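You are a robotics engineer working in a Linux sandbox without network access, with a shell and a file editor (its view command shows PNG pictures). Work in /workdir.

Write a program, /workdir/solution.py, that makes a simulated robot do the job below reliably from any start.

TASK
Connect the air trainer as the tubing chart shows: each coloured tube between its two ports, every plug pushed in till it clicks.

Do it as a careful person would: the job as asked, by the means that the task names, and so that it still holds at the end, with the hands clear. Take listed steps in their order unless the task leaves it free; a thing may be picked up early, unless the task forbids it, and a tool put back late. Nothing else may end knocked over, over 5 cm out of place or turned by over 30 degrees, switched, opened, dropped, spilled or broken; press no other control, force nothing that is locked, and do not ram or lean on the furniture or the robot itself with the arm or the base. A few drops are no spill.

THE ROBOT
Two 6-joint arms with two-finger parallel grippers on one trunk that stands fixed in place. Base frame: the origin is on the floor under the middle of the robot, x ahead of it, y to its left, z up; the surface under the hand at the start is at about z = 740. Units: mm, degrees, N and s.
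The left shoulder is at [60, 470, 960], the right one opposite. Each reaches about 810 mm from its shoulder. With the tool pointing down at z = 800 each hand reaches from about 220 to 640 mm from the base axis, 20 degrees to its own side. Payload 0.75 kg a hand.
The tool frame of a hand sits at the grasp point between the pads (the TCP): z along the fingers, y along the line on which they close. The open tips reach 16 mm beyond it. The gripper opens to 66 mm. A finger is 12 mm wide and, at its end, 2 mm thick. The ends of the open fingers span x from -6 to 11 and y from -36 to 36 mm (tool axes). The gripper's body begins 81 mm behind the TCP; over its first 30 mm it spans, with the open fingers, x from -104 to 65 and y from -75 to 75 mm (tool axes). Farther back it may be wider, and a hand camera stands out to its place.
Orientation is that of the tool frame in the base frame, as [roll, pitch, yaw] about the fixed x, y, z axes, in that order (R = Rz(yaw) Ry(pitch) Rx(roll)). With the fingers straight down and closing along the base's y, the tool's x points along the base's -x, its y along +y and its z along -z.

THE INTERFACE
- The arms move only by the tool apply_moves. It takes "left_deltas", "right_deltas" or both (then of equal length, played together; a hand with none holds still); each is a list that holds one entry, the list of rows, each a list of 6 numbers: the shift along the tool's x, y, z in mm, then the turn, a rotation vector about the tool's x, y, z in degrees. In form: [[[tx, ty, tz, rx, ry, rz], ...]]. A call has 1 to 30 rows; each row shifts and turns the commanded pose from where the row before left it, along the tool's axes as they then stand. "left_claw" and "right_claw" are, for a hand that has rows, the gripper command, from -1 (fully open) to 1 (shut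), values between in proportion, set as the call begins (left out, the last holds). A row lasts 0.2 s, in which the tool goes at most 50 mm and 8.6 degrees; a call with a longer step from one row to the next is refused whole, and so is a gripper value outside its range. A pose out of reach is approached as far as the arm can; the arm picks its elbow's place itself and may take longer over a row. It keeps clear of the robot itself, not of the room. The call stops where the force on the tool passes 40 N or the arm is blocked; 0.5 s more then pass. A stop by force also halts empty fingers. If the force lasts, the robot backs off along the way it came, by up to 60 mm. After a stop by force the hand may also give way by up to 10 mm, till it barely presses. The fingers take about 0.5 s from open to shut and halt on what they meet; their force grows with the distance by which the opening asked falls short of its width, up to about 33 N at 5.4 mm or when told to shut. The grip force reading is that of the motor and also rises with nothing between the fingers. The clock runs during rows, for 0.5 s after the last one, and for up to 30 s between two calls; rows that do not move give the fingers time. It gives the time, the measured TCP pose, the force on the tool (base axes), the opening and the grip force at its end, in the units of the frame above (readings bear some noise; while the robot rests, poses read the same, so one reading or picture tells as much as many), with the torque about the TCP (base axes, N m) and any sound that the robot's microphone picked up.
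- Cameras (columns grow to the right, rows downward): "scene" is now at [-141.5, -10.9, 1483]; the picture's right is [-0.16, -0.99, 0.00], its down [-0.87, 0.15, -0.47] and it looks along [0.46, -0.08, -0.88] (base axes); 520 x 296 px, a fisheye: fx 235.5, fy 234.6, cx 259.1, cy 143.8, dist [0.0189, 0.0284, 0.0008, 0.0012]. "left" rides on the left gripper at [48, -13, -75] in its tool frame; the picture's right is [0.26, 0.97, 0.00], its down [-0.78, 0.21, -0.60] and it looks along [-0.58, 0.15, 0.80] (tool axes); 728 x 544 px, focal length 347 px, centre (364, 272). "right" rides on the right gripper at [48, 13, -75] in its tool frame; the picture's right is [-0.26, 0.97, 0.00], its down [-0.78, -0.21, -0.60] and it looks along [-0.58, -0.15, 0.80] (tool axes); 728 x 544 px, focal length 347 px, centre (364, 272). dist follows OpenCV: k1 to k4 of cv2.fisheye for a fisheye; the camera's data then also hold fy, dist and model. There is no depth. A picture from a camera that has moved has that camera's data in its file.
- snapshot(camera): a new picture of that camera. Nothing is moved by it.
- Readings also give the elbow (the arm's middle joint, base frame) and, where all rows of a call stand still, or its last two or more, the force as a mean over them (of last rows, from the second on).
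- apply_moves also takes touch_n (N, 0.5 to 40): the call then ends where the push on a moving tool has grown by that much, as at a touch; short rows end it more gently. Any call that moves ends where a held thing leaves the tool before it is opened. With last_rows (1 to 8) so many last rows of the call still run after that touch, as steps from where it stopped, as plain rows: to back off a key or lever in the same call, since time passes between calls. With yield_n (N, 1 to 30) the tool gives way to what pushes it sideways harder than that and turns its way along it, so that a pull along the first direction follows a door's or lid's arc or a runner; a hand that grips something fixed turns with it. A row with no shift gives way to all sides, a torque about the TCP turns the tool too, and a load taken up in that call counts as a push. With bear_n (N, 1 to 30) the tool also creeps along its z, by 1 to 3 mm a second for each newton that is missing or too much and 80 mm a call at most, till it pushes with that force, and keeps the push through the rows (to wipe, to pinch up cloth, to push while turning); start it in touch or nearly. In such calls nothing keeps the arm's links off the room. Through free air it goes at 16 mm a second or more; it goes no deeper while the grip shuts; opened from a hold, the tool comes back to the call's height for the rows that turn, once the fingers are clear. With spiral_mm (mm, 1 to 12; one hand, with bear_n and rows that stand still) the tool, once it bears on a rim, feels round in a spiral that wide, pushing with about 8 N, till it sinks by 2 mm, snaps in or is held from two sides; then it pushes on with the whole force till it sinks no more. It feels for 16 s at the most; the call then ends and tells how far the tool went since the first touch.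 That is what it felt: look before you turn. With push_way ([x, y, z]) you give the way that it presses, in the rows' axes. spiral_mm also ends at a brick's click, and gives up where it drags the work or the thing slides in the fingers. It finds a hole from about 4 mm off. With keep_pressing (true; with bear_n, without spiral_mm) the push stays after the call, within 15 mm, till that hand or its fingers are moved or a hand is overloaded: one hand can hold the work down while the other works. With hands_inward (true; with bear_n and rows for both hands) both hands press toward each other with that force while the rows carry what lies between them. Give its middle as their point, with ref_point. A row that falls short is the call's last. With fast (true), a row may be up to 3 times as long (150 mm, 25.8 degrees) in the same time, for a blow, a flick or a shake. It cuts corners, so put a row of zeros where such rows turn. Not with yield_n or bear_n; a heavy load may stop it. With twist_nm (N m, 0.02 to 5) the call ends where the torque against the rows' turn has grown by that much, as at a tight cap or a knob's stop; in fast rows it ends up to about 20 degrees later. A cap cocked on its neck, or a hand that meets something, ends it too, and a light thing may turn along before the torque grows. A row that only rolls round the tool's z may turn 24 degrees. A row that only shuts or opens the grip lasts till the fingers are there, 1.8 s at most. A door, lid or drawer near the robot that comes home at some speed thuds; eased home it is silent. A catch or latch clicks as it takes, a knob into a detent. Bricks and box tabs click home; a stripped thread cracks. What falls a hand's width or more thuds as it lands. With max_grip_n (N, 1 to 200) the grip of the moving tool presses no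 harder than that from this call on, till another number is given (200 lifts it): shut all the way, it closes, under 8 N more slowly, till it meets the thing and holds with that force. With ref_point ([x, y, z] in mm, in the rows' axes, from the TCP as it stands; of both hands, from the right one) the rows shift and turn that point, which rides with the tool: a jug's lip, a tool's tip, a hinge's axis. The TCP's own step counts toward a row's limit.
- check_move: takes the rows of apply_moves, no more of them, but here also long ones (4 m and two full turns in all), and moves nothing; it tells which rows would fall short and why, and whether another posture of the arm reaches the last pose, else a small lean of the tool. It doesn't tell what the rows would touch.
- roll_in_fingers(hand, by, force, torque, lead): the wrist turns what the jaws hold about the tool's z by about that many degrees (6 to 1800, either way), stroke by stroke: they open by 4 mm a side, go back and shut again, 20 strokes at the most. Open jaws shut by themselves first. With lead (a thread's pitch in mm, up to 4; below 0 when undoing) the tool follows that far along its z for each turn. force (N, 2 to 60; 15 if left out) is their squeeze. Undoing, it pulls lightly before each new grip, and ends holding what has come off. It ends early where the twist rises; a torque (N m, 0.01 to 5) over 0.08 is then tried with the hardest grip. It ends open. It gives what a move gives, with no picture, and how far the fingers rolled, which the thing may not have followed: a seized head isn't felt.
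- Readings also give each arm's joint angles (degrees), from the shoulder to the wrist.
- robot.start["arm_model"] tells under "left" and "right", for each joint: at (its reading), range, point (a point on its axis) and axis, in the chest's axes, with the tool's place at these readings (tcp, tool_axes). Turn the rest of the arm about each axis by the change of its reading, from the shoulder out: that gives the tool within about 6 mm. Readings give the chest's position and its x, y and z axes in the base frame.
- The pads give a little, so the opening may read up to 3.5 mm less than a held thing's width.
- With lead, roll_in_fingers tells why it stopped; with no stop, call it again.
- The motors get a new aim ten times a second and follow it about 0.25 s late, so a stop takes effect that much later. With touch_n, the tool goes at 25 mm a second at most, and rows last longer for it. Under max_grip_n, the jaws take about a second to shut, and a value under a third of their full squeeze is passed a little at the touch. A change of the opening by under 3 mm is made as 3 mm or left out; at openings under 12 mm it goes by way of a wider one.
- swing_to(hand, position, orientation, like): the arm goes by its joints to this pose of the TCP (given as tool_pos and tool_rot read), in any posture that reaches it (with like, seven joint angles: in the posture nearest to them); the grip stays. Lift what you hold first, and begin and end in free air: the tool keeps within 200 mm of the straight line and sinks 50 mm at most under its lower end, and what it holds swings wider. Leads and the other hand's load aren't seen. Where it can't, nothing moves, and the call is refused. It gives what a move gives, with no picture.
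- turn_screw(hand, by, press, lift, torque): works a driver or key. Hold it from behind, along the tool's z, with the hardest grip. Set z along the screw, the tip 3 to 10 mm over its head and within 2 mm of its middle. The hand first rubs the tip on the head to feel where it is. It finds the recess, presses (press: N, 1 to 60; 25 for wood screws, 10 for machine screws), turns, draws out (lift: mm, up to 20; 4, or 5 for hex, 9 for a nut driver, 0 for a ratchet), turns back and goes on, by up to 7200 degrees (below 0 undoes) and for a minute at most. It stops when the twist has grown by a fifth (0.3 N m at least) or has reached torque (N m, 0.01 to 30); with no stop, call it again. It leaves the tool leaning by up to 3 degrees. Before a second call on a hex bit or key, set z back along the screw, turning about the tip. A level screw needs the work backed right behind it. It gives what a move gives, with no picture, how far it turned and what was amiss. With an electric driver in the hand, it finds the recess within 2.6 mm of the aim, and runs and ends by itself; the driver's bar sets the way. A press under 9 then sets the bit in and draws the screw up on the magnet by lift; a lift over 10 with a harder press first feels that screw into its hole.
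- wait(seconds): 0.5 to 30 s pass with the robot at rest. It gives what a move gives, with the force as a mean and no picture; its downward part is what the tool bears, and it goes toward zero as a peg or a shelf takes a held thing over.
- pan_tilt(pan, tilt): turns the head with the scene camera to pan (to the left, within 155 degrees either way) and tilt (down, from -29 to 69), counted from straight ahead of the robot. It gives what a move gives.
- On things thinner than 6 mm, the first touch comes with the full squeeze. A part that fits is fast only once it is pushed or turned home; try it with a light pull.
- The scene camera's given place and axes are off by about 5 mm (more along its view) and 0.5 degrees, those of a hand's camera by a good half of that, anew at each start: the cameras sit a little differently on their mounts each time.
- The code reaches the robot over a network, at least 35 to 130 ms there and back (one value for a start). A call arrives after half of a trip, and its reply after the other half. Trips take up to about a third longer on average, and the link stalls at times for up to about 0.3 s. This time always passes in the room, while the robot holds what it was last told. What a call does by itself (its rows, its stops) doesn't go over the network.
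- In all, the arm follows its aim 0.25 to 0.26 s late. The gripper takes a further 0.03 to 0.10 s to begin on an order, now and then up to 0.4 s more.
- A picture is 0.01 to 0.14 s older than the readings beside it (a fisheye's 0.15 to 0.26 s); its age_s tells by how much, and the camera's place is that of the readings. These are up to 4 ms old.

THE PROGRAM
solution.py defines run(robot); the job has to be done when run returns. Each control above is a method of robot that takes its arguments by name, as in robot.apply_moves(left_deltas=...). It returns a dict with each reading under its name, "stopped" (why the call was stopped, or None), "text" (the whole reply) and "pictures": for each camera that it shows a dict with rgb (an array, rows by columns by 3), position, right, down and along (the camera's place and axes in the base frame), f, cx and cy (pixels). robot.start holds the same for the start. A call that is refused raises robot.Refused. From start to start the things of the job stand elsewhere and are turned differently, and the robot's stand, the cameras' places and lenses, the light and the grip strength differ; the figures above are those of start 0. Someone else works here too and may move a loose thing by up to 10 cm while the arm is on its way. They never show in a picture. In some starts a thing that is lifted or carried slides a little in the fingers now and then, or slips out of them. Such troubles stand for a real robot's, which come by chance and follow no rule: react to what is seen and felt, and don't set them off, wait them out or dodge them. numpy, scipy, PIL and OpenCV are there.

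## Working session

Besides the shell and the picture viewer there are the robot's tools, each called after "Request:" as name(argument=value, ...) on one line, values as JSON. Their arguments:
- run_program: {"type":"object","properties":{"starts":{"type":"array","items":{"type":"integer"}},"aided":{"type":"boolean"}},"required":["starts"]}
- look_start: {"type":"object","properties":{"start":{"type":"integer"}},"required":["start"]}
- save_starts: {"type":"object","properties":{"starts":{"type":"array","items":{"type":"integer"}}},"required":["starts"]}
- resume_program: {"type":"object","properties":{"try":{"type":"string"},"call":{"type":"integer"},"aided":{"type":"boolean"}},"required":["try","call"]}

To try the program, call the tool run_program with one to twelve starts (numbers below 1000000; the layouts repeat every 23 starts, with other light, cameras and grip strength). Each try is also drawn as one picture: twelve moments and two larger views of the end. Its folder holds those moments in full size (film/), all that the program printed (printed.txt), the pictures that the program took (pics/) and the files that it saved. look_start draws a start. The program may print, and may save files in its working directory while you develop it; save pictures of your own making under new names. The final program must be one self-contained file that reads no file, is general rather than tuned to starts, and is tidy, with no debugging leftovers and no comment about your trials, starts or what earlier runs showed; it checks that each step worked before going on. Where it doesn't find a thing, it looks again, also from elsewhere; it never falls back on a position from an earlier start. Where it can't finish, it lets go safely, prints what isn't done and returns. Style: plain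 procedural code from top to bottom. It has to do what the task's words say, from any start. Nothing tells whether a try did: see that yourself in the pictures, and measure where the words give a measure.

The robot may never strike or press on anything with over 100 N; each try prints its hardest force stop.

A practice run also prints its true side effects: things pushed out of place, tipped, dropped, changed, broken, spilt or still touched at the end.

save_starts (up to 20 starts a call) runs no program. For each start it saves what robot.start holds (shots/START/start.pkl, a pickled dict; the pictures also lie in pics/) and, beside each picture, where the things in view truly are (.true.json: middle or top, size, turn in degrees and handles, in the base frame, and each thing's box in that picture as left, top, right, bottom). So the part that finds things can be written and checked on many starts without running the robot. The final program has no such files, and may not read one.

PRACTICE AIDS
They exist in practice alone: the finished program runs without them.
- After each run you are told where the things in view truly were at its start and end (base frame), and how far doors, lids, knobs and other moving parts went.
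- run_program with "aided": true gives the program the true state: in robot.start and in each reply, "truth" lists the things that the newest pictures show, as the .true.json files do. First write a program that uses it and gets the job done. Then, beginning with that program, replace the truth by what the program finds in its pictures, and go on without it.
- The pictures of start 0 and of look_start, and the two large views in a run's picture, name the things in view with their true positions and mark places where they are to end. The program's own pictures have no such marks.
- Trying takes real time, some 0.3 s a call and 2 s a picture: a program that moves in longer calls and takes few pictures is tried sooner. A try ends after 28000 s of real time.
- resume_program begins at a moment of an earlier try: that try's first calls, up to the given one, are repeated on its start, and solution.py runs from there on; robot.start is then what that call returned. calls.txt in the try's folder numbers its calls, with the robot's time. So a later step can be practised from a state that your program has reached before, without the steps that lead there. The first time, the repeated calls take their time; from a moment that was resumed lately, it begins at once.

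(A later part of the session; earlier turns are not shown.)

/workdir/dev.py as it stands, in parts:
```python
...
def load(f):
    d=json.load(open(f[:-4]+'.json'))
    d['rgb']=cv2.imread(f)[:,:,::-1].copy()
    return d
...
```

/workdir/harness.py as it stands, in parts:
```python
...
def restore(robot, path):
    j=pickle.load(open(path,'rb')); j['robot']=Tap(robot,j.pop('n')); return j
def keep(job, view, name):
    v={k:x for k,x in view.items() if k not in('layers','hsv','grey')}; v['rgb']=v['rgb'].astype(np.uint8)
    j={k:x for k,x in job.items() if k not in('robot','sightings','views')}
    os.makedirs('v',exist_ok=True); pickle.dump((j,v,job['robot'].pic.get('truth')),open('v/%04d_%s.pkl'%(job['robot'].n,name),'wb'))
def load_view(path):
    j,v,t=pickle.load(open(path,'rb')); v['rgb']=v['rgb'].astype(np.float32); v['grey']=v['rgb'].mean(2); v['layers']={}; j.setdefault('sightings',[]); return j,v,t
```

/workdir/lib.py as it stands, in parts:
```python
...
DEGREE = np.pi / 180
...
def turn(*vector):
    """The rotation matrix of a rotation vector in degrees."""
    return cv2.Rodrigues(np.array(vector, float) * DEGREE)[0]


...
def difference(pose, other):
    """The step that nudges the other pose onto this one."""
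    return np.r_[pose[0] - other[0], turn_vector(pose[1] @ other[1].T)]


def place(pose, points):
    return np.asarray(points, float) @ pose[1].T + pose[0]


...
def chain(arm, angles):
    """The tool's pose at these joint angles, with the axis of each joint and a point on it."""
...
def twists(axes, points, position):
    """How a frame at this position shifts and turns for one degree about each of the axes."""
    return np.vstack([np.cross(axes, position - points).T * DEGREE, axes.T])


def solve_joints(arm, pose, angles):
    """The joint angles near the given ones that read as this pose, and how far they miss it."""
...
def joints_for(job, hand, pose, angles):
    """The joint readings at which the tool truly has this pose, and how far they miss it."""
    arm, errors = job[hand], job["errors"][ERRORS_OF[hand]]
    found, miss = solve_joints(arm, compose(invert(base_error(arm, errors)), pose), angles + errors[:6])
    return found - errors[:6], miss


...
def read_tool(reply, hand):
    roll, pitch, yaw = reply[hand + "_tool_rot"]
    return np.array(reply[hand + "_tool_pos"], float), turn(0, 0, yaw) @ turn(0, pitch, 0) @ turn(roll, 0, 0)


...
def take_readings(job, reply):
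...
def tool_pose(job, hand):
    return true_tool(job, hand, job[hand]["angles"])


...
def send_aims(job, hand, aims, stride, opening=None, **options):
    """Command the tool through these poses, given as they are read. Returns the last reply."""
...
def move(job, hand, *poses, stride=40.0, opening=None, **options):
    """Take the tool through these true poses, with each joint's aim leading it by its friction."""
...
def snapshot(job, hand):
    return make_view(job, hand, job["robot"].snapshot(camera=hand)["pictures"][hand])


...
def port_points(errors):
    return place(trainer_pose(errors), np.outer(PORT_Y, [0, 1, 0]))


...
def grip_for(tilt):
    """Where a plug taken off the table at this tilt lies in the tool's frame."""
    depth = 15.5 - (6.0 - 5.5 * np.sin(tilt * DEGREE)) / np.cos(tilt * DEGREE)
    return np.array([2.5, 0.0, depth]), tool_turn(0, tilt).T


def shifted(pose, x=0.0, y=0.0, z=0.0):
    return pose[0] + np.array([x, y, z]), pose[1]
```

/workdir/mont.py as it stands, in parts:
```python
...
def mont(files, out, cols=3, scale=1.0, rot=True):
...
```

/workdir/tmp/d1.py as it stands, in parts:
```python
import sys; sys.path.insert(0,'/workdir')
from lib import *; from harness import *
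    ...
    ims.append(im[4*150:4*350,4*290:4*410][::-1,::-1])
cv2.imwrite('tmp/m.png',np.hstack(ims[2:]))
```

```bash
cd /workdir; head -12 runs/012_start0/printed.txt; cat > tmp/v2.py <<'E'
import sys; sys.path.insert(0,'/workdir')
from lib import *; from harness import *; from mont import mont
import glob
fs=sorted(sum([glob.glob(a) for a in sys.argv[3:]],[]))
ims=[]; s=float(sys.argv[2])
for f in fs:
    j,v,t=load_view(f); im=v['rgb'].astype(np.uint8)[:,:,::-1]
    u=290 if v['hand']=='left' else 728-410
    im=cv2.resize(im[160:340,u:u+120][::-1,::-1],None,fx=s,fy=s,interpolation=cv2.INTER_CUBIC)
    cv2.putText(im,f.split('/')[-1][:-4],(5,20),0,0.6,(0,255,255),2); ims.append(im)
mont(ims,'tmp/m.png',int(sys.argv[1]),1)
E
python3 tmp/v2.py 5 3 'runs/012_start0/v/*.pkl'; ls runs/012_start0/film
```

```text
4 moved [ 5.3  0.5  1.1 -0.2  0.   0.2] F [-4.3  3.9  1.4] 13.9
8 moved [ 7.3  0.9  0.9 -0.2 -0.   0.2] F [-5.4  5.3  1.5] 13.9
12 moved [10.7 -0.5 -0.2  0.2  0.4  0.1] F [-6.1  5.4  2.4] 13.9
push 67 [([475.0, 188.0, 747.0], 14.0, 90), ([495.0, 87.0, 780.0], 0.0, 90)]
16 moved [10.9 -0.5 -0.2  0.5  0.5 -0.3] F [-13.9  12.    5.6] 13.9
20 moved [11.  -1.2 -2.3  0.5  0.8 -0.3] F [-18.9  13.9   8.5] 13.9
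push 70 [([475.0, 188.0, 747.0], 14.0, 90), ([495.0, 86.0, 778.0], 1.0, 93)]
24 moved [12.1 -1.2 -7.9  1.2  1.6 -0.1] F [-20.7  13.8   4.2] 14.0
28 moved [13.  -1.6 -9.7  1.4  2.  -0.3] F [-26.9  18.    4.3] 14.0
push 73 [([475.0, 188.0, 747.0], 15.0, 90), ([496.0, 86.0, 773.0], 0.0, 107)]
32 moved [ 14.9  -1.6 -11.6   1.6   2.6  -0. ] F [-24.8  15.9   2.2] 14.1
36 moved [ 15.2  -1.3 -11.5   1.7   2.9  -0.3] F [-28.5  19.4  -2.5] 14.1
00_36s.png
01_42s.png
02_42s.png
03_48s.png
04_53s.png
05_53s.png
06_58s.png
07_58s.png
08_64s.png
09_69s.png
10_69s.png
11_73s.png
```

View /workdir/tmp/m.png

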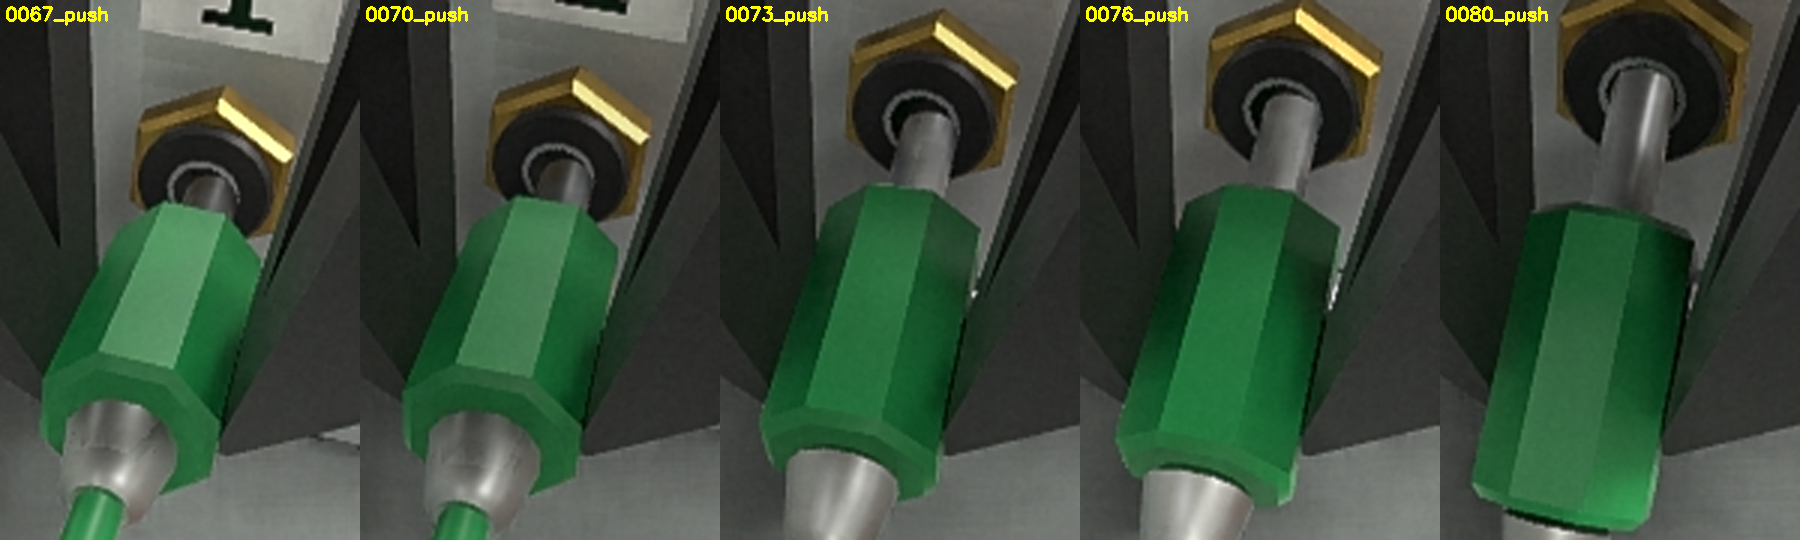

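View /workdir/runs/012_start0/film.png

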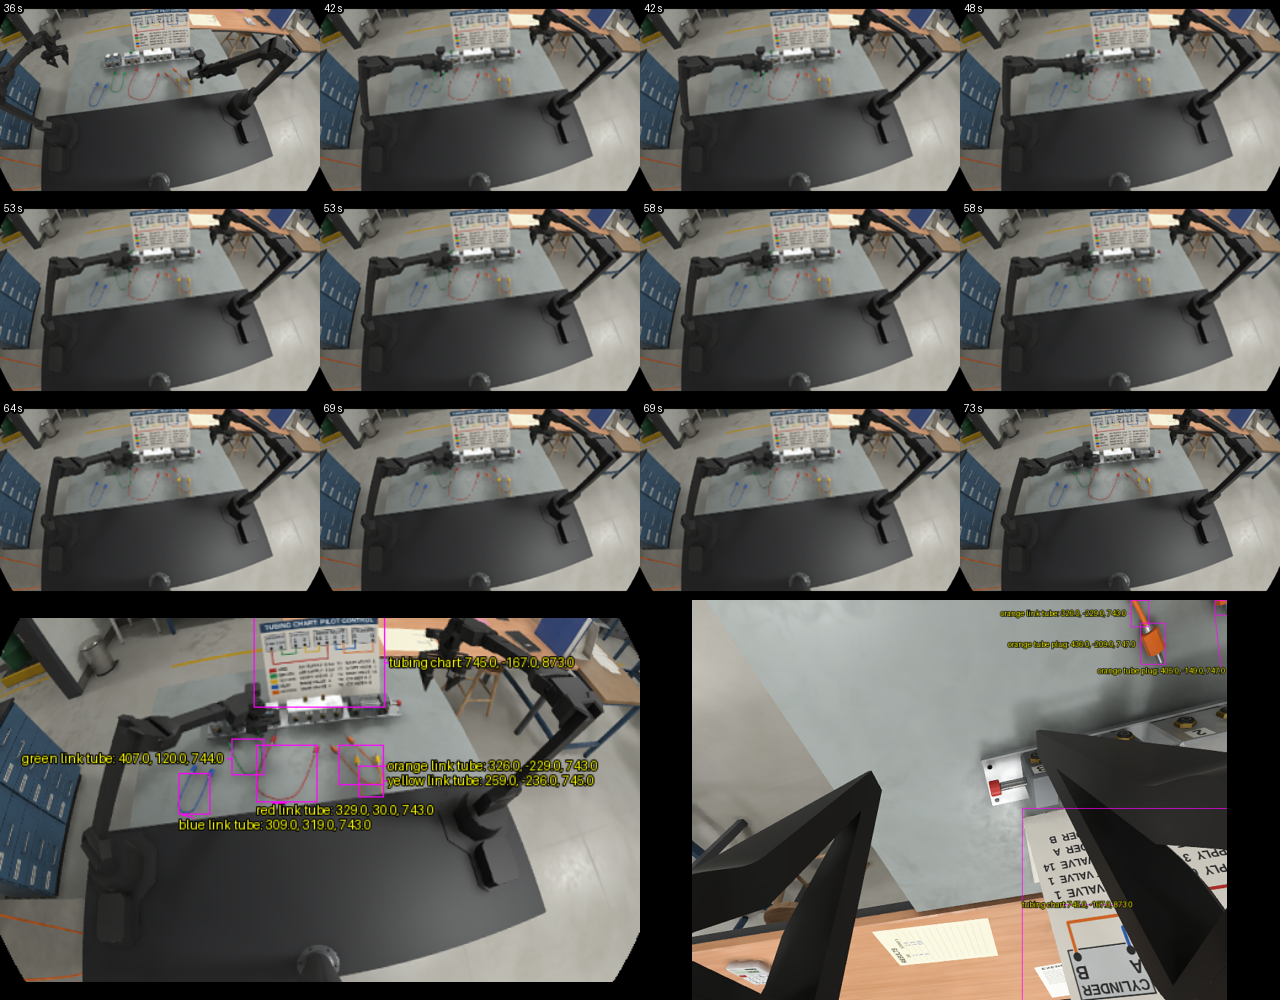

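```bash
cd /workdir; cat >> harness.py <<'E'
def dump(job, name='log'):
    pickle.dump(job['robot'].log, open(name+'.pkl','wb'))
def show(job, v, c, name):
    keep(job, v, name)
    print(name, job['robot'].n, [(t['centre'], t['yaw']+90, t['tilt']) for t in job['robot'].pic.get('truth',[]) if t['name']==c+' tube plug'])
E
cat > solution.py <<'E'
import sys
sys.path.insert(0, '/workdir')
from lib import *
from harness import *
def run(robot):
    job = restore(robot, '/workdir/runs/011_start0/front10.pkl')
    h, c, tilt = 'left', 'green', 22
    t0 = tool_pose(job, h)
    r = move(job, h, shifted(t0, x=8, y=0.0), stride=4)
    print('moved', difference(tool_pose(job,h), t0), 'F', job[h]['force'], r[h+'_grip_width'])
    v = snapshot(job, h); show(job, v, c, 'push')
    r = job['robot'].apply_moves(left_deltas=[[[0]*6]*5], bear_n=20, spiral_mm=3, push_way=list(grip_for(tilt)[1][:,0]))
    take_readings(job, r)
    print('moved', difference(tool_pose(job,h), t0), 'F', job[h]['force'], r[h+'_grip_width'])
    print(r['text'])
    v = snapshot(job, h); show(job, v, c, 'push')
    dump(job)
E
```

```text
(no output)
```

Request:
resume_program(try="011_start0", call=63, aided=true)

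```text
start 0: the program ran to its end; ended at 67 s after 4 calls; force stops 0; side effects: green link b is still touched; picture: runs/013_start0/film.png
truly, at the start (base frame, mm): red link tube middle [329.0, 30.0, 743.0]; red tube plug middle [478.0, 41.0, 747.0], turned -116.0 degrees; red tube plug middle [412.0, -94.0, 747.0], turned -116.0 degrees; green link tube middle [380.0, 177.0, 743.0]; green tube plug middle [474.0, 191.0, 747.0], turned -103.0 degrees; green tube plug middle [459.0, 124.0, 747.0], turned -102.0 degrees; yellow link tube middle [259.0, -236.0, 745.0]; yellow tube plug middle [351.0, -213.0, 748.0], turned -97.0 degrees; yellow tube plug middle [344.0, -279.0, 748.0], turned -96.0 degrees; blue link tube middle [309.0, 319.0, 743.0]; blue tube plug middle [409.0, 313.0, 747.0], turned -113.0 degrees; blue tube plug middle [382.0, 251.0, 747.0], turned -113.0 degrees; orange link tube middle [326.0, -229.0, 743.0]; orange tube plug middle [405.0, -149.0, 747.0], turned -62.0 degrees; orange tube plug middle [436.0, -209.0, 747.0], turned -62.0 degrees; start valve button middle [567.0, 63.0, 830.0], slid to -0.0 (shut 0.0, open 5.0)
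truly, at the end (base frame, mm): red link tube middle [329.0, 30.0, 743.0]; red tube plug middle [478.0, 41.0, 747.0], turned -116.0 degrees; green link tube middle [404.0, 121.0, 753.0]; green tube plug middle [475.0, 188.0, 747.0], turned -74.0 degrees; green tube plug middle [503.0, 88.0, 779.0], turned -90.0 degrees; yellow link tube middle [259.0, -236.0, 745.0]; blue link tube middle [309.0, 319.0, 743.0]; orange link tube middle [326.0, -229.0, 743.0]; orange tube plug middle [405.0, -149.0, 747.0], turned -62.0 degrees; orange tube plug middle [436.0, -209.0, 747.0], turned -62.0 degrees; start valve button middle [567.0, 63.0, 830.0], slid to -0.0 (shut 0.0, open 5.0); tubing chart middle [745.0, -167.0, 873.0], turned -89.0 degrees
truly, parts that move: start valve button slides from 0 (shut) to 5 (open) mm: -0 at the start, -0 to -0 on the way, -0 at the end
moved [ 8.7 -0.3  0.7 -0.3 -0.1  0.4] F [-4.6  3.9  1.2] 13.9
push 65 [([475.0, 188.0, 747.0], 14.0, 90), ([494.0, 87.0, 781.0], 0.0, 90)]
  [call 66 apply_moves] stopped in row 5 (left hand): it sank and bears again, or is held from two sides; the commanded pose is now the measured one {'the left tool went since the first touch': [7.7, 1.0, -1.4], 'stopped in row 5 (left hand)': 'it sank and bears again, or is held from two sides; the commanded pose is now the measured one'}
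moved [18.4  0.6 -1.1  1.1  2.8 -1. ] F [0.6 0.  2.6] 13.9
time: 66.8
left_tool_pos: [497.0, 85.4, 790.1]
left_tool_rot: [177.5, 20.1, 177.0]
left_force: [0.6, 0.0, 2.6]
left_mean force: [-12.83, 7.52, 4.52]
left_torque: [-0.03, 0.0, -0.01]
left_grip_width: 13.9
left_gripper_force: 33.2
left_joint angles: [46.6, 49.5, 0.0, 66.6, -19.8, 52.4, 54.6]
left_elbow: [243.0, 276.0, 1108.7]
right_tool_pos: [401.2, -425.2, 1001.0]
right_tool_rot: [176.2, -0.5, 176.4]
right_force: [0.5, 0.7, -0.5]
right_mean force: [-1.21, 0.04, -0.14]
right_torque: [-0.02, -0.04, -0.02]
right_grip_width: 65.8
right_gripper_force: 0.1
right_joint angles: [5.3, -1.8, 0.0, 103.7, 3.9, 78.2, 8.1]
right_elbow: [110.2, -465.0, 1262.0]
left joints allow a turn about the tool's z of: [230.0, -120.0]
the left tool went since the first touch: [7.7, 1.0, -1.4]
chest position: [-0.1, 0.1, 960.0]
chest axes: [[1.0, 0.0, 0.0001], [0.0, 1.0, 0.0], [-0.0001, 0.0, 1.0]]
head pan, tilt: [-9.5, 62.1]
stopped in row 5 (left hand): it sank and bears again, or is held from two sides; the commanded pose is now the measured one
push 67 [([475.0, 188.0, 747.0], 16.0, 90), ([503.0, 88.0, 779.0], 0.0, 93)]
```

```bash
cd /workdir; cat > solution.py <<'E'
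import sys
sys.path.insert(0, '/workdir')
from lib import *
from harness import *
def run(robot):
    job = restore(robot, '/workdir/runs/011_start0/front10.pkl')
    h, c, tilt = 'left', 'green', 22
    t0 = tool_pose(job, h); job['robot'].n=67
    take_readings(job, robot.start)
    for f in (15,20,25,30):
        r = job['robot'].apply_moves(left_deltas=[[[0]*6]*12], bear_n=f, push_way=list(grip_for(tilt)[1][:,0]))
        take_readings(job, r)
        print(f, 'moved', difference(tool_pose(job,h), t0), 'F', job[h]['force'], r.get('left_mean force'), r[h+'_grip_width'], r['time'])
        v = snapshot(job, h); show(job, v, c, 'push')
    print(r['text'][-500:])
    dump(job)
E
```

```text
(no output)
```

Request:
resume_program(try="013_start0", call=66, aided=true)

```text
start 0: the program ran to its end; ended at 76 s after 8 calls; force stops 2, the hardest at 43 N; side effects: green link b is still touched; picture: runs/014_start0/film.png
truly, at the start (base frame, mm): red link tube middle [329.0, 30.0, 743.0]; red tube plug middle [478.0, 41.0, 747.0], turned -116.0 degrees; red tube plug middle [412.0, -94.0, 747.0], turned -116.0 degrees; green link tube middle [380.0, 177.0, 743.0]; green tube plug middle [474.0, 191.0, 747.0], turned -103.0 degrees; green tube plug middle [459.0, 124.0, 747.0], turned -102.0 degrees; yellow link tube middle [259.0, -236.0, 745.0]; yellow tube plug middle [351.0, -213.0, 748.0], turned -97.0 degrees; yellow tube plug middle [344.0, -279.0, 748.0], turned -96.0 degrees; blue link tube middle [309.0, 319.0, 743.0]; blue tube plug middle [409.0, 313.0, 747.0], turned -113.0 degrees; blue tube plug middle [382.0, 251.0, 747.0], turned -113.0 degrees; orange link tube middle [326.0, -229.0, 743.0]; orange tube plug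 middle [405.0, -149.0, 747.0], turned -62.0 degrees; orange tube plug middle [436.0, -209.0, 747.0], turned -62.0 degrees; start valve button middle [567.0, 63.0, 830.0], slid to -0.0 (shut 0.0, open 5.0)
truly, at the end (base frame, mm): red link tube middle [329.0, 30.0, 743.0]; red tube plug middle [478.0, 41.0, 747.0], turned -116.0 degrees; green link tube middle [406.0, 119.0, 753.0]; green tube plug middle [475.0, 188.0, 747.0], turned -73.0 degrees; green tube plug middle [505.0, 88.0, 779.0], turned -89.0 degrees; yellow link tube middle [259.0, -236.0, 745.0]; blue link tube middle [309.0, 319.0, 743.0]; orange link tube middle [326.0, -229.0, 743.0]; orange tube plug middle [405.0, -149.0, 747.0], turned -62.0 degrees; orange tube plug middle [436.0, -209.0, 747.0], turned -62.0 degrees; start valve button middle [567.0, 63.0, 830.0], slid to -0.0 (shut 0.0, open 5.0); tubing chart middle [745.0, -167.0, 873.0], turned -89.0 degrees
truly, parts that move: start valve button slides from 0 (shut) to 5 (open) mm: -0 at the start, -0 to -0 on the way, -0 at the end
15 moved [20.7 -0.2 -0.8  2.4  4.6 -0.8] F [-24.6  18.4  13.1] [-18.75, 14.38, 10.25] 13.9 69.8
push 69 [([475.0, 188.0, 747.0], 17.0, 90), ([504.0, 88.0, 779.0], 0.0, 91)]
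20 moved [21.2 -0.3 -0.9  2.5  4.7 -0.7] F [-27.8  21.5  14.3] [-25.88, 19.83, 13.1] 13.9 73.0
push 71 [([475.0, 188.0, 747.0], 17.0, 90), ([505.0, 88.0, 779.0], 0.0, 92)]
  [call 72 apply_moves] stopped in row 4 (left hand): the force on the tool passed its limit at 40 N (the readings are from after the stop); the commanded pose is now the measured one {'stops so far': '1, the hardest at 40 N', 'stopped in row 4 (left hand)': 'the force on the tool passed its limit at 40 N (the readings are from after the stop); the commanded pose is now the measured one'}
25 moved [21.  -0.1 -0.9  2.9  5.  -0.8] F [ 0.3 -1.6  4.8] [-27.42, 21.11, 14.16] 13.9 74.4
push 73 [([475.0, 188.0, 747.0], 17.0, 90), ([505.0, 88.0, 779.0], 1.0, 92)]
  [call 74 apply_moves] stopped in row 5 (left hand): the force on the tool passed its limit at 43 N (the readings are from after the stop); the commanded pose is now the measured one {'stops so far': '2, the hardest at 43 N', 'stopped in row 5 (left hand)': 'the force on the tool passed its limit at 43 N (the readings are from after the stop); the commanded pose is now the measured one'}
30 moved [21.9 -0.4 -1.1  4.6  7.7 -0.4] F [ 1.9 -3.   4.6] [-14.97, 11.6, 7.28] 14.0 76.1
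push 75 [([475.0, 188.0, 747.0], 17.0, 90), ([505.0, 88.0, 779.0], 1.0, 92)]
1
right_joint angles: [5.3, -1.8, 0.0, 103.7, 3.9, 78.2, 8.1]
right_elbow: [109.9, -464.9, 1261.9]
left joints allow a turn about the tool's z of: [220.0, -120.0]
chest position: [0.0, 0.1, 960.1]
chest axes: [[1.0, -0.0001, 0.0002], [0.0001, 1.0, 0.0], [-0.0002, 0.0, 1.0]]
head pan, tilt: [-9.5, 62.1]
stops so far: 2, the hardest at 43 N
stopped in row 5 (left hand): the force on the tool passed its limit at 43 N (the readings are from after the stop); the commanded pose is now the measured one
```

```bash
cd /workdir; python3 tmp/v2.py 6 2.6 'runs/013_start0/v/*.pkl' 'runs/014_start0/v/*.pkl'; tail -12 runs/014_start0/calls.txt | cut -c1-300; python3 - <<'E'
import pickle
L=pickle.load(open('/workdir/runs/014_start0/log.pkl','rb'))
for n,name,kw,r in L:
    print(n,name,[l for l in r['text'].split('\n') if not l.startswith(('left_','right','chest','head','time'))])
print(L[1][3]['truth'][:8])
E
```

```text
63 58.5 s snapshot
64 59.7 s apply_moves
65 59.8 s snapshot
66 66.8 s apply_moves
67 69.8 s apply_moves
68 70.0 s snapshot
69 73.0 s apply_moves
70 73.1 s snapshot
71 74.4 s apply_moves
72 74.5 s snapshot
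73 76.1 s apply_moves
74 76.2 s snapshot
68 apply_moves ["left joints allow a turn about the tool's z of: [220.0, -120.0]"]
69 snapshot ['taken']
70 apply_moves ["left joints allow a turn about the tool's z of: [220.0, -120.0]"]
71 snapshot ['taken']
72 apply_moves ["left joints allow a turn about the tool's z of: [220.0, -120.0]", 'stops so far: 1, the hardest at 40 N', 'stopped in row 4 (left hand): the force on the tool passed its limit at 40 N (the readings are from after the stop); the commanded pose is now the measured one']
73 snapshot ['taken']
74 apply_moves ["left joints allow a turn about the tool's z of: [220.0, -120.0]", 'stops so far: 2, the hardest at 43 N', 'stopped in row 5 (left hand): the force on the tool passed its limit at 43 N (the readings are from after the stop); the commanded pose is now the measured one']
75 snapshot ['taken']
[{'name': 'red link tube', 'centre': [329.0, 30.0, 743.0], 'corners': [[253.0, 5.0, 742.0], [392.0, -84.0, 747.0], [458.0, 50.0, 747.0], [297.0, 104.0, 742.0]], 'top_z': 747.0}, {'name': 'red tube plug', 'centre': [478.0, 41.0, 747.0], 'size': [15.0, 15.0, 49.0], 'yaw': -116.0, 'tilt': 90, 'foot_top_z': [740.0, 755.0]}, {'name': 'green link tube', 'centre': [405.0, 120.0, 754.0], 'corners': [[358.0, 138.0, 742.0], [372.0, 86.0, 752.0], [482.0, 88.0, 779.0], [454.0, 182.0, 747.0]], 'top_z': 779.0}, {'name': 'green tube plug', 'centre': [475.0, 188.0, 747.0], 'size': [15.0, 15.0, 49.0], 'yaw': -73.0, 'tilt': 90, 'foot_top_z': [740.0, 755.0]}, {'name': 'green tube plug', 'centre': [504.0, 88.0, 779.0], 'size': [15.0, 15.0, 49.0], 'yaw': -90.0, 'tilt': 91, 'foot_top_z': [771.0, 788.0]}, {'name': 'yellow link tube', 'centre': [259.0, -236.0, 745.0], 'corners': [[212.0, -249.0, 744.0], [322.0, -276.0, 748.0], [328.0, -210.0, 748.0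], [216.0, -208.0, 742.0]], 'top_z': 748.0}, {'name': 'blue link tube', 'centre': [309.0, 319.0, 743.0], 'corners': [[252.0, 318.0, 742.0], [361.0, 260.0, 747.0], [388.0, 322.0, 747.0], [273.0, 359.0, 742.0]], 'top_z': 747.0}, {'name': 'orange link tube', 'centre': [326.0, -229.0, 743.0], 'corners': [[261.0, -237.0, 742.0], [282.0, -278.0, 742.0], [416.0, -220.0, 747.0], [385.0, -159.0, 747.0]], 'top_z': 747.0}]
```

View /workdir/tmp/m.png

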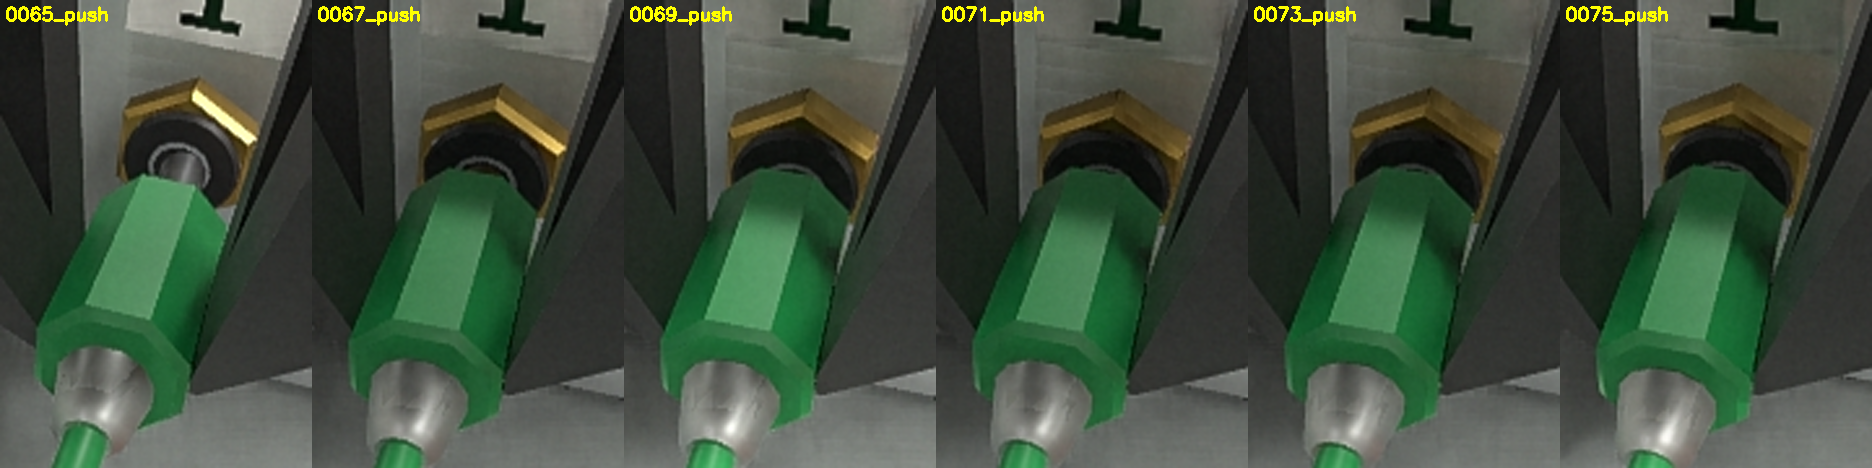

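```bash
cd /workdir; cat > solution.py <<'E'
import sys
sys.path.insert(0, '/workdir')
from lib import *
from harness import *
def run(robot):
    job = restore(robot, '/workdir/runs/011_start0/front10.pkl')
    h, c, tilt = 'left', 'green', 22
    job['robot'].n=66
    take_readings(job, robot.start)
    arm = job[h]; arm['aim'] = read_tool(robot.start, h)
    q0 = arm['angles'].copy(); out=[]
    steps=[np.zeros(6)]
    for k,a in enumerate((1.5,1.0,1.5,4,3,5)):
        for s in (0.5,1,0.5,0,-0.5,-1,-0.5,0):
            d=np.zeros(6); d[k]=a*s; steps.append(d)
    for d in steps:
        r = send_aims(job, h, [chain(arm, q0+d)[0]]*3, 10)
        tool, axes, points = chain(arm, arm['angles'])
        J = twists(axes, points, tool[0]); J=np.vstack([J[:3]/DEGREE/1000, J[3:]])
        w = np.r_[r[h+'_force'], r[h+'_torque']]
        lag = solve_joints(arm, arm['aim'], arm['angles'])[0]-arm['angles']
        out.append((d, arm['angles']-q0, lag, w, -J.T@w, J))
    pickle.dump(out, open('stiff.pkl','wb'))
    dump(job)
E
```

```text
(no output)
```

Request:
resume_program(try="013_start0", call=66, aided=false)

```text
start 0: the program ran to its end; ended at 126 s after 49 calls; force stops 0; side effects: green link b is still touched; picture: runs/015_start0/film.png
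truly, at the start (base frame, mm): red link tube middle [329.0, 30.0, 743.0]; red tube plug middle [478.0, 41.0, 747.0], turned -116.0 degrees; red tube plug middle [412.0, -94.0, 747.0], turned -116.0 degrees; green link tube middle [380.0, 177.0, 743.0]; green tube plug middle [474.0, 191.0, 747.0], turned -103.0 degrees; green tube plug middle [459.0, 124.0, 747.0], turned -102.0 degrees; yellow link tube middle [259.0, -236.0, 745.0]; yellow tube plug middle [351.0, -213.0, 748.0], turned -97.0 degrees; yellow tube plug middle [344.0, -279.0, 748.0], turned -96.0 degrees; blue link tube middle [309.0, 319.0, 743.0]; blue tube plug middle [409.0, 313.0, 747.0], turned -113.0 degrees; blue tube plug middle [382.0, 251.0, 747.0], turned -113.0 degrees; orange link tube middle [326.0, -229.0, 743.0]; orange tube plug middle [405.0, -149.0, 747.0], turned -62.0 degrees; orange tube plug middle [436.0, -209.0, 747.0], turned -62.0 degrees; start valve button middle [567.0, 63.0, 830.0], slid to -0.0 (shut 0.0, open 5.0)
truly, at the end (base frame, mm): red link tube middle [329.0, 30.0, 743.0]; red tube plug middle [478.0, 41.0, 747.0], turned -116.0 degrees; green link tube middle [401.0, 122.0, 750.0]; green tube plug middle [475.0, 188.0, 747.0], turned -72.0 degrees; green tube plug middle [497.0, 88.0, 777.0], turned -91.0 degrees; yellow link tube middle [259.0, -236.0, 745.0]; blue link tube middle [309.0, 319.0, 743.0]; orange link tube middle [326.0, -229.0, 743.0]; orange tube plug middle [405.0, -149.0, 747.0], turned -62.0 degrees; orange tube plug middle [436.0, -209.0, 747.0], turned -62.0 degrees; start valve button middle [567.0, 63.0, 830.0], slid to -0.0 (shut 0.0, open 5.0); tubing chart middle [745.0, -167.0, 873.0], turned -89.0 degrees
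truly, parts that move: start valve button slides from 0 (shut) to 5 (open) mm: -0 at the start, -0 to -0 on the way, -0 at the end
```

```bash
cd /workdir; python3 - <<'E'
import pickle, numpy as np
np.set_printoptions(precision=2, suppress=True, linewidth=200)
o=pickle.load(open('runs/015_start0/stiff.pkl','rb'))
for d,dq,lag,w,tau,J in o: print('lag',lag,'tau',tau,'F',w[:3].round(1))
L=np.array([x[2] for x in o]); T=np.array([x[4] for x in o])
for k in range(6):
    A=np.c_[L[:,k],np.ones(len(L))]; s=np.linalg.lstsq(A,T[:,k],rcond=None)[0]
    print(k,'K Nm/deg %.3f Nm/rad %.0f off %.2f res %.2f'%(s[0],s[0]*57.3,s[1],(T[:,k]-A@s).std()))
E
```

```text
lag [0. 0. 0. 0. 0. 0.] tau [-0.4   1.09  0.95  0.01  0.33 -0.02] F [ 0.8 -1.7  1.5]
lag [ 0.71  0.   -0.04  0.17  0.02 -0.06] tau [ 0.71 -0.25 -0.62  0.07 -0.43  0.01] F [-0.7  2.3  0.2]
lag [ 1.41  0.02 -0.1   0.35  0.06 -0.14] tau [ 1.46 -0.27  0.15  0.23  0.05 -0.07] F [ 2.9  0.6 -0.7]
lag [ 0.65 -0.04 -0.01  0.36 -0.01 -0.24] tau [1.32 0.72 0.73 0.44 0.12 0.02] F [3.  0.3 1. ]
lag [-0.09  0.07 -0.23  0.43  0.25 -0.31] tau [ 0.09  1.24  0.33  0.06 -0.19  0.03] F [-0.9  1.1  2.6]
lag [-0.76  0.02 -0.03  0.    0.   -0.01] tau [-0.77  0.   -0.55 -0.27 -0.42  0.01] F [-2.7  0.6  0.8]
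lag [-1.48  0.04 -0.06 -0.05  0.07 -0.05] tau [-2.3   0.77  0.5  -0.44  0.24  0.06] F [-2.5 -3.   1.3]
lag [-0.73  0.03 -0.06 -0.05  0.08 -0.05] tau [-1.08  1.25  0.56 -0.16  0.    0.01] F [-1.6 -1.1  2.4]
lag [ 0.02  0.03 -0.06 -0.05  0.08 -0.05] tau [-0.41  1.12  0.79 -0.    0.18 -0.01] F [ 0.2 -1.2  1.8]
lag [-0.    0.49  0.02  0.02 -0.04 -0.1 ] tau [-0.07  0.18 -1.12 -0.14 -0.9   0.  ] F [-4.2  3.6  1.8]
lag [-0.01  0.98  0.04  0.02 -0.05 -0.11] tau [ 0.31  1.92 -0.34  0.08 -0.97 -0.05] F [-4.3  4.4  5. ]
lag [-0.    0.5   0.02  0.02 -0.05 -0.1 ] tau [ 0.45  0.57 -0.36 -0.   -0.49 -0.04] F [-1.7  2.5  1.8]
lag [-0.04 -0.05  0.11  0.09 -0.19 -0.17] tau [ 0.25 -0.51 -0.9  -0.05 -0.51  0.04] F [-1.7  2.2 -0.1]
lag [-0.02 -0.52  0.06  0.03 -0.1  -0.22] tau [-0.51  0.22  0.69 -0.06  0.42 -0.  ] F [ 1.4 -2.5 -0.2]
lag [-0.01 -1.03  0.12 -0.08 -0.21 -0.11] tau [ 0.2  -2.83 -0.77 -0.28  0.36 -0.05] F [ 2.9 -2.2 -5.7]
lag [ 0.02 -0.51  0.09 -0.14 -0.14 -0.15] tau [-0.38 -0.35  0.44 -0.06  0.42 -0.06] F [ 1.6 -2.5 -1.3]
lag [ 0.03  0.    0.05 -0.15 -0.07 -0.05] tau [-0.66  0.06 -0.45 -0.23 -0.28 -0.05] F [-2.6  0.7  0.6]
lag [-0.02  0.05  0.62  0.13  0.12 -0.12] tau [-0.69  3.14  2.71  0.19  1.01 -0.04] F [ 2.4 -3.8  4.1]
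lag [-0.02  0.27  0.89  0.29  0.63 -0.12] tau [-0.02  2.78  3.17  0.44  1.55  0.01] F [ 5.3 -4.6  2.5]
lag [ 0.    0.32  0.04  0.22  0.76 -0.06] tau [ 0.16  1.38  1.43  0.21  0.65 -0.04] F [ 2.3 -1.7  1.4]
lag [ 0.03  0.28 -0.6   0.07  0.67 -0.11] tau [ 0.32 -0.08 -0.54 -0.03 -0.37 -0.06] F [-1.4  1.9  0.4]
lag [ 0.02  0.19 -1.12  0.02  0.37 -0.14] tau [ 0.1  -2.51 -1.91 -0.31 -0.55  0.04] F [-1.6  1.8 -3.6]
lag [ 0.01  0.01 -1.45 -0.1  -0.14 -0.01] tau [ 0.35 -4.2  -4.19 -0.48 -1.79  0.04] F [-5.8  6.  -4.7]
lag [-0.01 -0.02 -0.61 -0.1  -0.24 -0.38] tau [ 0.45 -3.45 -3.13 -0.39 -1.22 -0.02] F [-3.6  4.2 -4.3]
lag [ 0.01 -0.04  0.12 -0.12 -0.17 -0.27] tau [-0.32  1.48  1.33  0.04  0.48 -0.08] F [ 1.3 -2.1  1.9]
lag [ 0.26  0.08  0.04  1.    0.06 -0.22] tau [0.42 1.27 0.61 0.32 0.02 0.05] F [0.2 0.9 2.2]
lag [ 0.84  0.26  0.01  0.81  0.38 -0.08] tau [1.69 2.51 1.44 0.77 0.15 0.01] F [2.2 1.9 4.1]
lag [ 0.64  0.23 -0.01 -0.41  0.28 -0.2 ] tau [ 0.61 -0.26  0.1   0.03  0.09 -0.11] F [ 1.5 -0.2 -0.7]
lag [ 0.01  0.08 -0.13 -0.05  0.09 -0.35] tau [ 0.01 -0.66 -0.13 -0.08  0.08  0.01] F [ 0.9 -0.8 -1.3]
lag [-0.33  0.05 -0.31 -0.71  0.11 -0.55] tau [-0.4  -1.91 -1.65 -0.61 -0.59 -0.1 ] F [-2.5  1.1 -2.4]
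lag [-0.83  0.01 -0.54 -0.78  0.11 -0.95] tau [-0.95 -1.86 -1.21 -0.76 -0.25 -0.17] F [-1.9 -0.9 -2.8]
lag [-0.53  0.11 -0.53  0.12  0.3  -0.67] tau [-0.06  1.46  0.68  0.02 -0.06 -0.14] F [-0.6  0.   2.7]
lag [-0.1   0.2  -0.41  0.49  0.4  -0.48] tau [ 0.54  2.16  0.87  0.36 -0.12 -0.03] F [-0.5  1.6  4. ]
lag [-0.21  0.1  -0.07  0.32  1.08 -0.38] tau [ 0.1  -0.07  1.21  0.21  1.1   0.1 ] F [ 4.2 -3.1 -1.9]
lag [-0.58  0.11  0.05  0.18  0.13 -0.33] tau [-0.11  0.41  0.66  0.08  0.41  0.04] F [ 1.3 -1.3  0.1]
lag [-0.52  0.14 -0.01 -0.1   0.02 -0.35] tau [-0.74  1.57  0.99 -0.05  0.2  -0.04] F [-0.5 -1.4  2.6]
lag [-0.56  0.16 -0.26  0.22 -1.05 -0.75] tau [-0.85  3.51  0.81 -0.06 -0.75 -0.19] F [-4.8  1.7  7.6]
lag [-0.47  0.18 -0.37 -0.13 -2.22 -0.67] tau [-0.83  3.06 -1.32 -0.33 -2.35 -0.27] F [-10.9   6.9   9.4]
lag [-0.37  0.14 -1.04 -0.26 -2.34 -0.7 ] tau [-0.06  0.35 -3.72 -0.45 -3.26 -0.26] F [-12.9  10.5   6. ]
lag [-0.36  0.16 -1.1  -0.25 -0.79 -0.7 ] tau [-0.41  0.6  -2.49 -0.36 -2.16 -0.14] F [-9.9  7.5  4.7]
lag [-0.36  0.17 -1.09  0.13  0.44 -0.56] tau [-0.21 -1.33 -1.61 -0.34 -0.72 -0.05] F [-3.3  2.4 -1.2]
lag [-0.45  0.1  -0.73 -0.12  0.05 -0.16] tau [-0.76 -1.95 -2.07 -0.42 -0.85  0.08] F [-4.1  2.1 -2. ]
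lag [-0.46  0.12 -0.67 -0.35 -0.06  0.42] tau [-0.5  -1.94 -2.55 -0.39 -1.23  0.09] F [-5.4  3.9 -1.4]
lag [-0.48  0.11 -0.67 -0.26 -0.1  -0.65] tau [-0.1  -1.58 -1.88 -0.36 -0.89 -0.09] F [-3.6  2.8 -1.4]
lag [-0.41  0.13 -0.76 -0.24 -0.05 -0.66] tau [-0.48 -1.81 -2.04 -0.53 -0.99 -0.12] F [-4.1  2.2 -1.6]
lag [-0.3   0.14 -0.74 -0.36 -0.23 -0.41] tau [-0.26 -1.13 -2.03 -0.35 -1.19 -0.09] F [-5.1  3.7 -0.1]
lag [-0.24  0.1  -0.71 -0.29 -0.34 -0.73] tau [-0.11 -0.89 -2.31 -0.36 -1.52 -0.09] F [-6.2  5.   0.9]
lag [-0.26  0.07 -0.69 -0.24 -0.25  0.11] tau [-0.29 -1.48 -2.27 -0.39 -1.29 -0.04] F [-5.1  3.7 -0.5]
lag [-0.3   0.02 -0.56 -0.33 -0.16  0.28] tau [-0.71 -1.62 -1.89 -0.47 -0.91  0.02] F [-4.   1.9 -1.3]
0 K Nm/deg 1.257 Nm/rad 72 off 0.05 res 0.34
1 K Nm/deg 2.111 Nm/rad 121 off -0.14 res 1.63
2 K Nm/deg 2.915 Nm/rad 167 off 0.34 res 0.85
3 K Nm/deg 0.797 Nm/rad 46 off -0.11 res 0.17
4 K Nm/deg 1.139 Nm/rad 65 off -0.34 res 0.61
5 K Nm/deg 0.196 Nm/rad 11 off 0.01 res 0.06
```

```bash
cd /workdir; cat > solution.py <<'E'
import sys
sys.path.insert(0, '/workdir')
from lib import *
from harness import *
K = np.array([72,200,200,46,60,11.])*DEGREE
def run(robot):
    job = restore(robot, '/workdir/runs/011_start0/front10.pkl')
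    h, c, tilt = 'left', 'green', 22
    job['robot'].n=66
    take_readings(job, robot.start)
    arm = job[h]; arm['aim'] = read_tool(robot.start, h)
    t0 = tool_pose(job, h); out=[]
    for f in (6,10,14,18,22,26,30,34):
        now = tool_pose(job, h)
        goal = shifted(t0, x=now[0][0]-t0[0][0])
        q = joints_for(job, h, goal, arm['angles'])[0]
        tool, axes, points = chain(arm, q)
        J = twists(axes, points, place(tool, grip_for(tilt)[0])); tau = J[0]*f/DEGREE/1000
        r = send_aims(job, h, [chain(arm, q+tau/K)[0]]*4, 10)
        tool, axes, points = chain(arm, arm['angles'])
        J = twists(axes, points, tool[0]); J=np.vstack([J[:3]/DEGREE/1000, J[3:]])
        w = np.r_[r[h+'_mean force'], r[h+'_torque']]
        lag = solve_joints(arm, arm['aim'], arm['angles'])[0]-arm['angles']
        out.append((f, arm['angles'], lag, w, -J.T@w, J))
        print(f, 'moved', difference(tool_pose(job,h), t0), 'F', w[:3], w[3:]*1000, 'lag', lag, 'tau', -J.T@w)
        v = snapshot(job, h); show(job, v, c, 'push')
        if r['stopped']: break
    pickle.dump(out, open('stiff.pkl','wb'))
    dump(job)
E
```

```text
(no output)
```

Request:
resume_program(try="013_start0", call=66, aided=true)

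```text
start 0: the program ran to its end; ended at 77 s after 12 calls; force stops 0; side effects: green link b is still touched; picture: runs/016_start0/film.png
truly, at the start (base frame, mm): red link tube middle [329.0, 30.0, 743.0]; red tube plug middle [478.0, 41.0, 747.0], turned -116.0 degrees; red tube plug middle [412.0, -94.0, 747.0], turned -116.0 degrees; green link tube middle [380.0, 177.0, 743.0]; green tube plug middle [474.0, 191.0, 747.0], turned -103.0 degrees; green tube plug middle [459.0, 124.0, 747.0], turned -102.0 degrees; yellow link tube middle [259.0, -236.0, 745.0]; yellow tube plug middle [351.0, -213.0, 748.0], turned -97.0 degrees; yellow tube plug middle [344.0, -279.0, 748.0], turned -96.0 degrees; blue link tube middle [309.0, 319.0, 743.0]; blue tube plug middle [409.0, 313.0, 747.0], turned -113.0 degrees; blue tube plug middle [382.0, 251.0, 747.0], turned -113.0 degrees; orange link tube middle [326.0, -229.0, 743.0]; orange tube plug middle [405.0, -149.0, 747.0], turned -62.0 degrees; orange tube plug middle [436.0, -209.0, 747.0], turned -62.0 degrees; start valve button middle [567.0, 63.0, 830.0], slid to -0.0 (shut 0.0, open 5.0)
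truly, at the end (base frame, mm): red link tube middle [329.0, 30.0, 743.0]; red tube plug middle [478.0, 41.0, 747.0], turned -116.0 degrees; green link tube middle [405.0, 120.0, 753.0]; green tube plug middle [475.0, 188.0, 747.0], turned -74.0 degrees; green tube plug middle [503.0, 88.0, 779.0], turned -90.0 degrees; yellow link tube middle [259.0, -236.0, 745.0]; blue link tube middle [309.0, 319.0, 743.0]; orange link tube middle [326.0, -229.0, 743.0]; orange tube plug middle [405.0, -149.0, 747.0], turned -62.0 degrees; orange tube plug middle [436.0, -209.0, 747.0], turned -62.0 degrees; start valve button middle [567.0, 63.0, 830.0], slid to -0.0 (shut 0.0, open 5.0); tubing chart middle [745.0, -167.0, 873.0], turned -89.0 degrees
truly, parts that move: start valve button slides from 0 (shut) to 5 (open) mm: -0 at the start, -0 to -0 on the way, -0 at the end
6 moved [ 0.1  0.  -0.  -0.  -0.1 -0.1] F [-6.6 -0.5  0.3] [100. 220. 100.] lag [-1.8 -0.2 -0.5 -0.9 -0.5 -0. ] tau [-2.6 -0.8 -1.5 -1.  -0.8 -0.1]
push 68 [([475.0, 188.0, 747.0], 16.0, 90), ([503.0, 88.0, 779.0], 0.0, 93)]
10 moved [ 0.1  0.  -0.  -0.  -0.1 -0.1] F [-14.2   3.2  -1.1] [-20. 120.  20.] lag [-3.1 -0.3 -0.8 -1.5 -0.9 -0. ] tau [-4.  -2.7 -4.3 -1.6 -2.1 -0. ]
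push 70 [([475.0, 188.0, 747.0], 16.0, 90), ([503.0, 88.0, 779.0], 0.0, 93)]
14 moved [ 0.2  0.  -0.  -0.  -0.1 -0.1] F [-19.1   4.3  -1.2] [  0. 190.  10.] lag [-4.3 -0.5 -1.  -2.2 -1.3 -0. ] tau [-5.4 -3.6 -5.7 -2.2 -2.8 -0. ]
push 72 [([475.0, 188.0, 747.0], 16.0, 90), ([503.0, 88.0, 779.0], 0.0, 93)]
18 moved [ 0.4  0.  -0.  -0.  -0.1 -0.1] F [-19.2  -0.1   0.1] [110. 390. 180.] lag [-5.5 -0.6 -1.3 -2.9 -1.7  0. ] tau [-7.2 -2.5 -4.5 -2.7 -2.3 -0.1]
push 74 [([475.0, 188.0, 747.0], 16.0, 90), ([503.0, 88.0, 779.0], 0.0, 93)]
22 moved [ 0.9 -0.1 -0.1 -0.1 -0.2 -0.1] F [-23.8  -0.2   1.2] [140. 530. 230.] lag [-6.7 -0.7 -1.6 -3.5 -1.9 -0. ] tau [-9.  -2.5 -5.3 -3.3 -2.8 -0.2]
push 76 [([475.0, 188.0, 747.0], 16.0, 90), ([503.0, 88.0, 779.0], 0.0, 93)]
  [call 77 apply_moves] stopped in row 4 (left hand): the arm was blocked; the commanded pose is now the measured one {'stops so far': 1, 'stopped in row 4 (left hand)': 'the arm was blocked; the commanded pose is now the measured one'}
26 moved [ 0.9  0.  -0.1 -0.1 -0.2  0.1] F [-29.5   1.9   0.3] [ 0. 40. 40.] lag [0. 0. 0. 0. 0. 0.] tau [-10.5  -3.5  -6.8  -3.5  -3.3  -0. ]
push 78 [([475.0, 188.0, 747.0], 16.0, 90), ([503.0, 88.0, 779.0], 0.0, 93)]
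```

```bash
cd /workdir; cat runs/016_start0/printed.txt | cut -c1-260
```

```text
6 moved [ 0.1  0.  -0.  -0.  -0.1 -0.1] F [-6.6 -0.5  0.3] [100. 220. 100.] lag [-1.8 -0.2 -0.5 -0.9 -0.5 -0. ] tau [-2.6 -0.8 -1.5 -1.  -0.8 -0.1]
push 68 [([475.0, 188.0, 747.0], 16.0, 90), ([503.0, 88.0, 779.0], 0.0, 93)]
10 moved [ 0.1  0.  -0.  -0.  -0.1 -0.1] F [-14.2   3.2  -1.1] [-20. 120.  20.] lag [-3.1 -0.3 -0.8 -1.5 -0.9 -0. ] tau [-4.  -2.7 -4.3 -1.6 -2.1 -0. ]
push 70 [([475.0, 188.0, 747.0], 16.0, 90), ([503.0, 88.0, 779.0], 0.0, 93)]
14 moved [ 0.2  0.  -0.  -0.  -0.1 -0.1] F [-19.1   4.3  -1.2] [  0. 190.  10.] lag [-4.3 -0.5 -1.  -2.2 -1.3 -0. ] tau [-5.4 -3.6 -5.7 -2.2 -2.8 -0. ]
push 72 [([475.0, 188.0, 747.0], 16.0, 90), ([503.0, 88.0, 779.0], 0.0, 93)]
18 moved [ 0.4  0.  -0.  -0.  -0.1 -0.1] F [-19.2  -0.1   0.1] [110. 390. 180.] lag [-5.5 -0.6 -1.3 -2.9 -1.7  0. ] tau [-7.2 -2.5 -4.5 -2.7 -2.3 -0.1]
push 74 [([475.0, 188.0, 747.0], 16.0, 90), ([503.0, 88.0, 779.0], 0.0, 93)]
22 moved [ 0.9 -0.1 -0.1 -0.1 -0.2 -0.1] F [-23.8  -0.2   1.2] [140. 530. 230.] lag [-6.7 -0.7 -1.6 -3.5 -1.9 -0. ] tau [-9.  -2.5 -5.3 -3.3 -2.8 -0.2]
push 76 [([475.0, 188.0, 747.0], 16.0, 90), ([503.0, 88.0, 779.0], 0.0, 93)]
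  [call 77 apply_moves] stopped in row 4 (left hand): the arm was blocked; the commanded pose is now the measured one {'stops so far': 1, 'stopped in row 4 (left hand)': 'the arm was blocked; the commanded pose is now the measured one'}
26 moved [ 0.9  0.  -0.1 -0.1 -0.2  0.1] F [-29.5   1.9   0.3] [ 0. 40. 40.] lag [0. 0. 0. 0. 0. 0.] tau [-10.5  -3.5  -6.8  -3.5  -3.3  -0. ]
push 78 [([475.0, 188.0, 747.0], 16.0, 90), ([503.0, 88.0, 779.0], 0.0, 93)]
```

```bash
cd /workdir; cat > solution.py <<'E'
import sys
sys.path.insert(0, '/workdir')
from lib import *
from harness import *
K = np.array([72,200,200,46,60,11.])*DEGREE
def run(robot):
    job = restore(robot, '/workdir/runs/011_start0/front10.pkl')
    h, c, tilt = 'left', 'green', 22
    job['robot'].n=66
    take_readings(job, robot.start)
    arm = job[h]; arm['aim'] = read_tool(robot.start, h)
    t0 = tool_pose(job, h); out=[]
    mouth = port_points(job['errors'])[2]
    for f, a in ((8,1),(8,2),(10,3),(12,3.5),(14,4),(16,4),(18,4),(20,4),(20,4)):
        now = tool_pose(job, h)
        R = turn(0,a,0)
        goal = (mouth + R@(t0[0]-mouth), R@t0[1])
        goal = shifted(goal, x=place(now,grip_for(tilt)[0])[0]-place(goal,grip_for(tilt)[0])[0])
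        q = joints_for(job, h, goal, arm['angles'])[0]
        tool, axes, points = chain(arm, q)
        J = twists(axes, points, place(tool, grip_for(tilt)[0])); tau = J[0]*f/DEGREE/1000
        r = send_aims(job, h, [chain(arm, q+tau/K)[0]]*4, 10)
        w = np.r_[r[h+'_mean force'], r[h+'_torque']]
        print(f, a, 'moved', difference(tool_pose(job,h), t0), 'F', w[:3], w[3:]*1000)
        v = snapshot(job, h); show(job, v, c, 'push')
        if r['stopped']: break
    dump(job)
E
```

```text
(no output)
```

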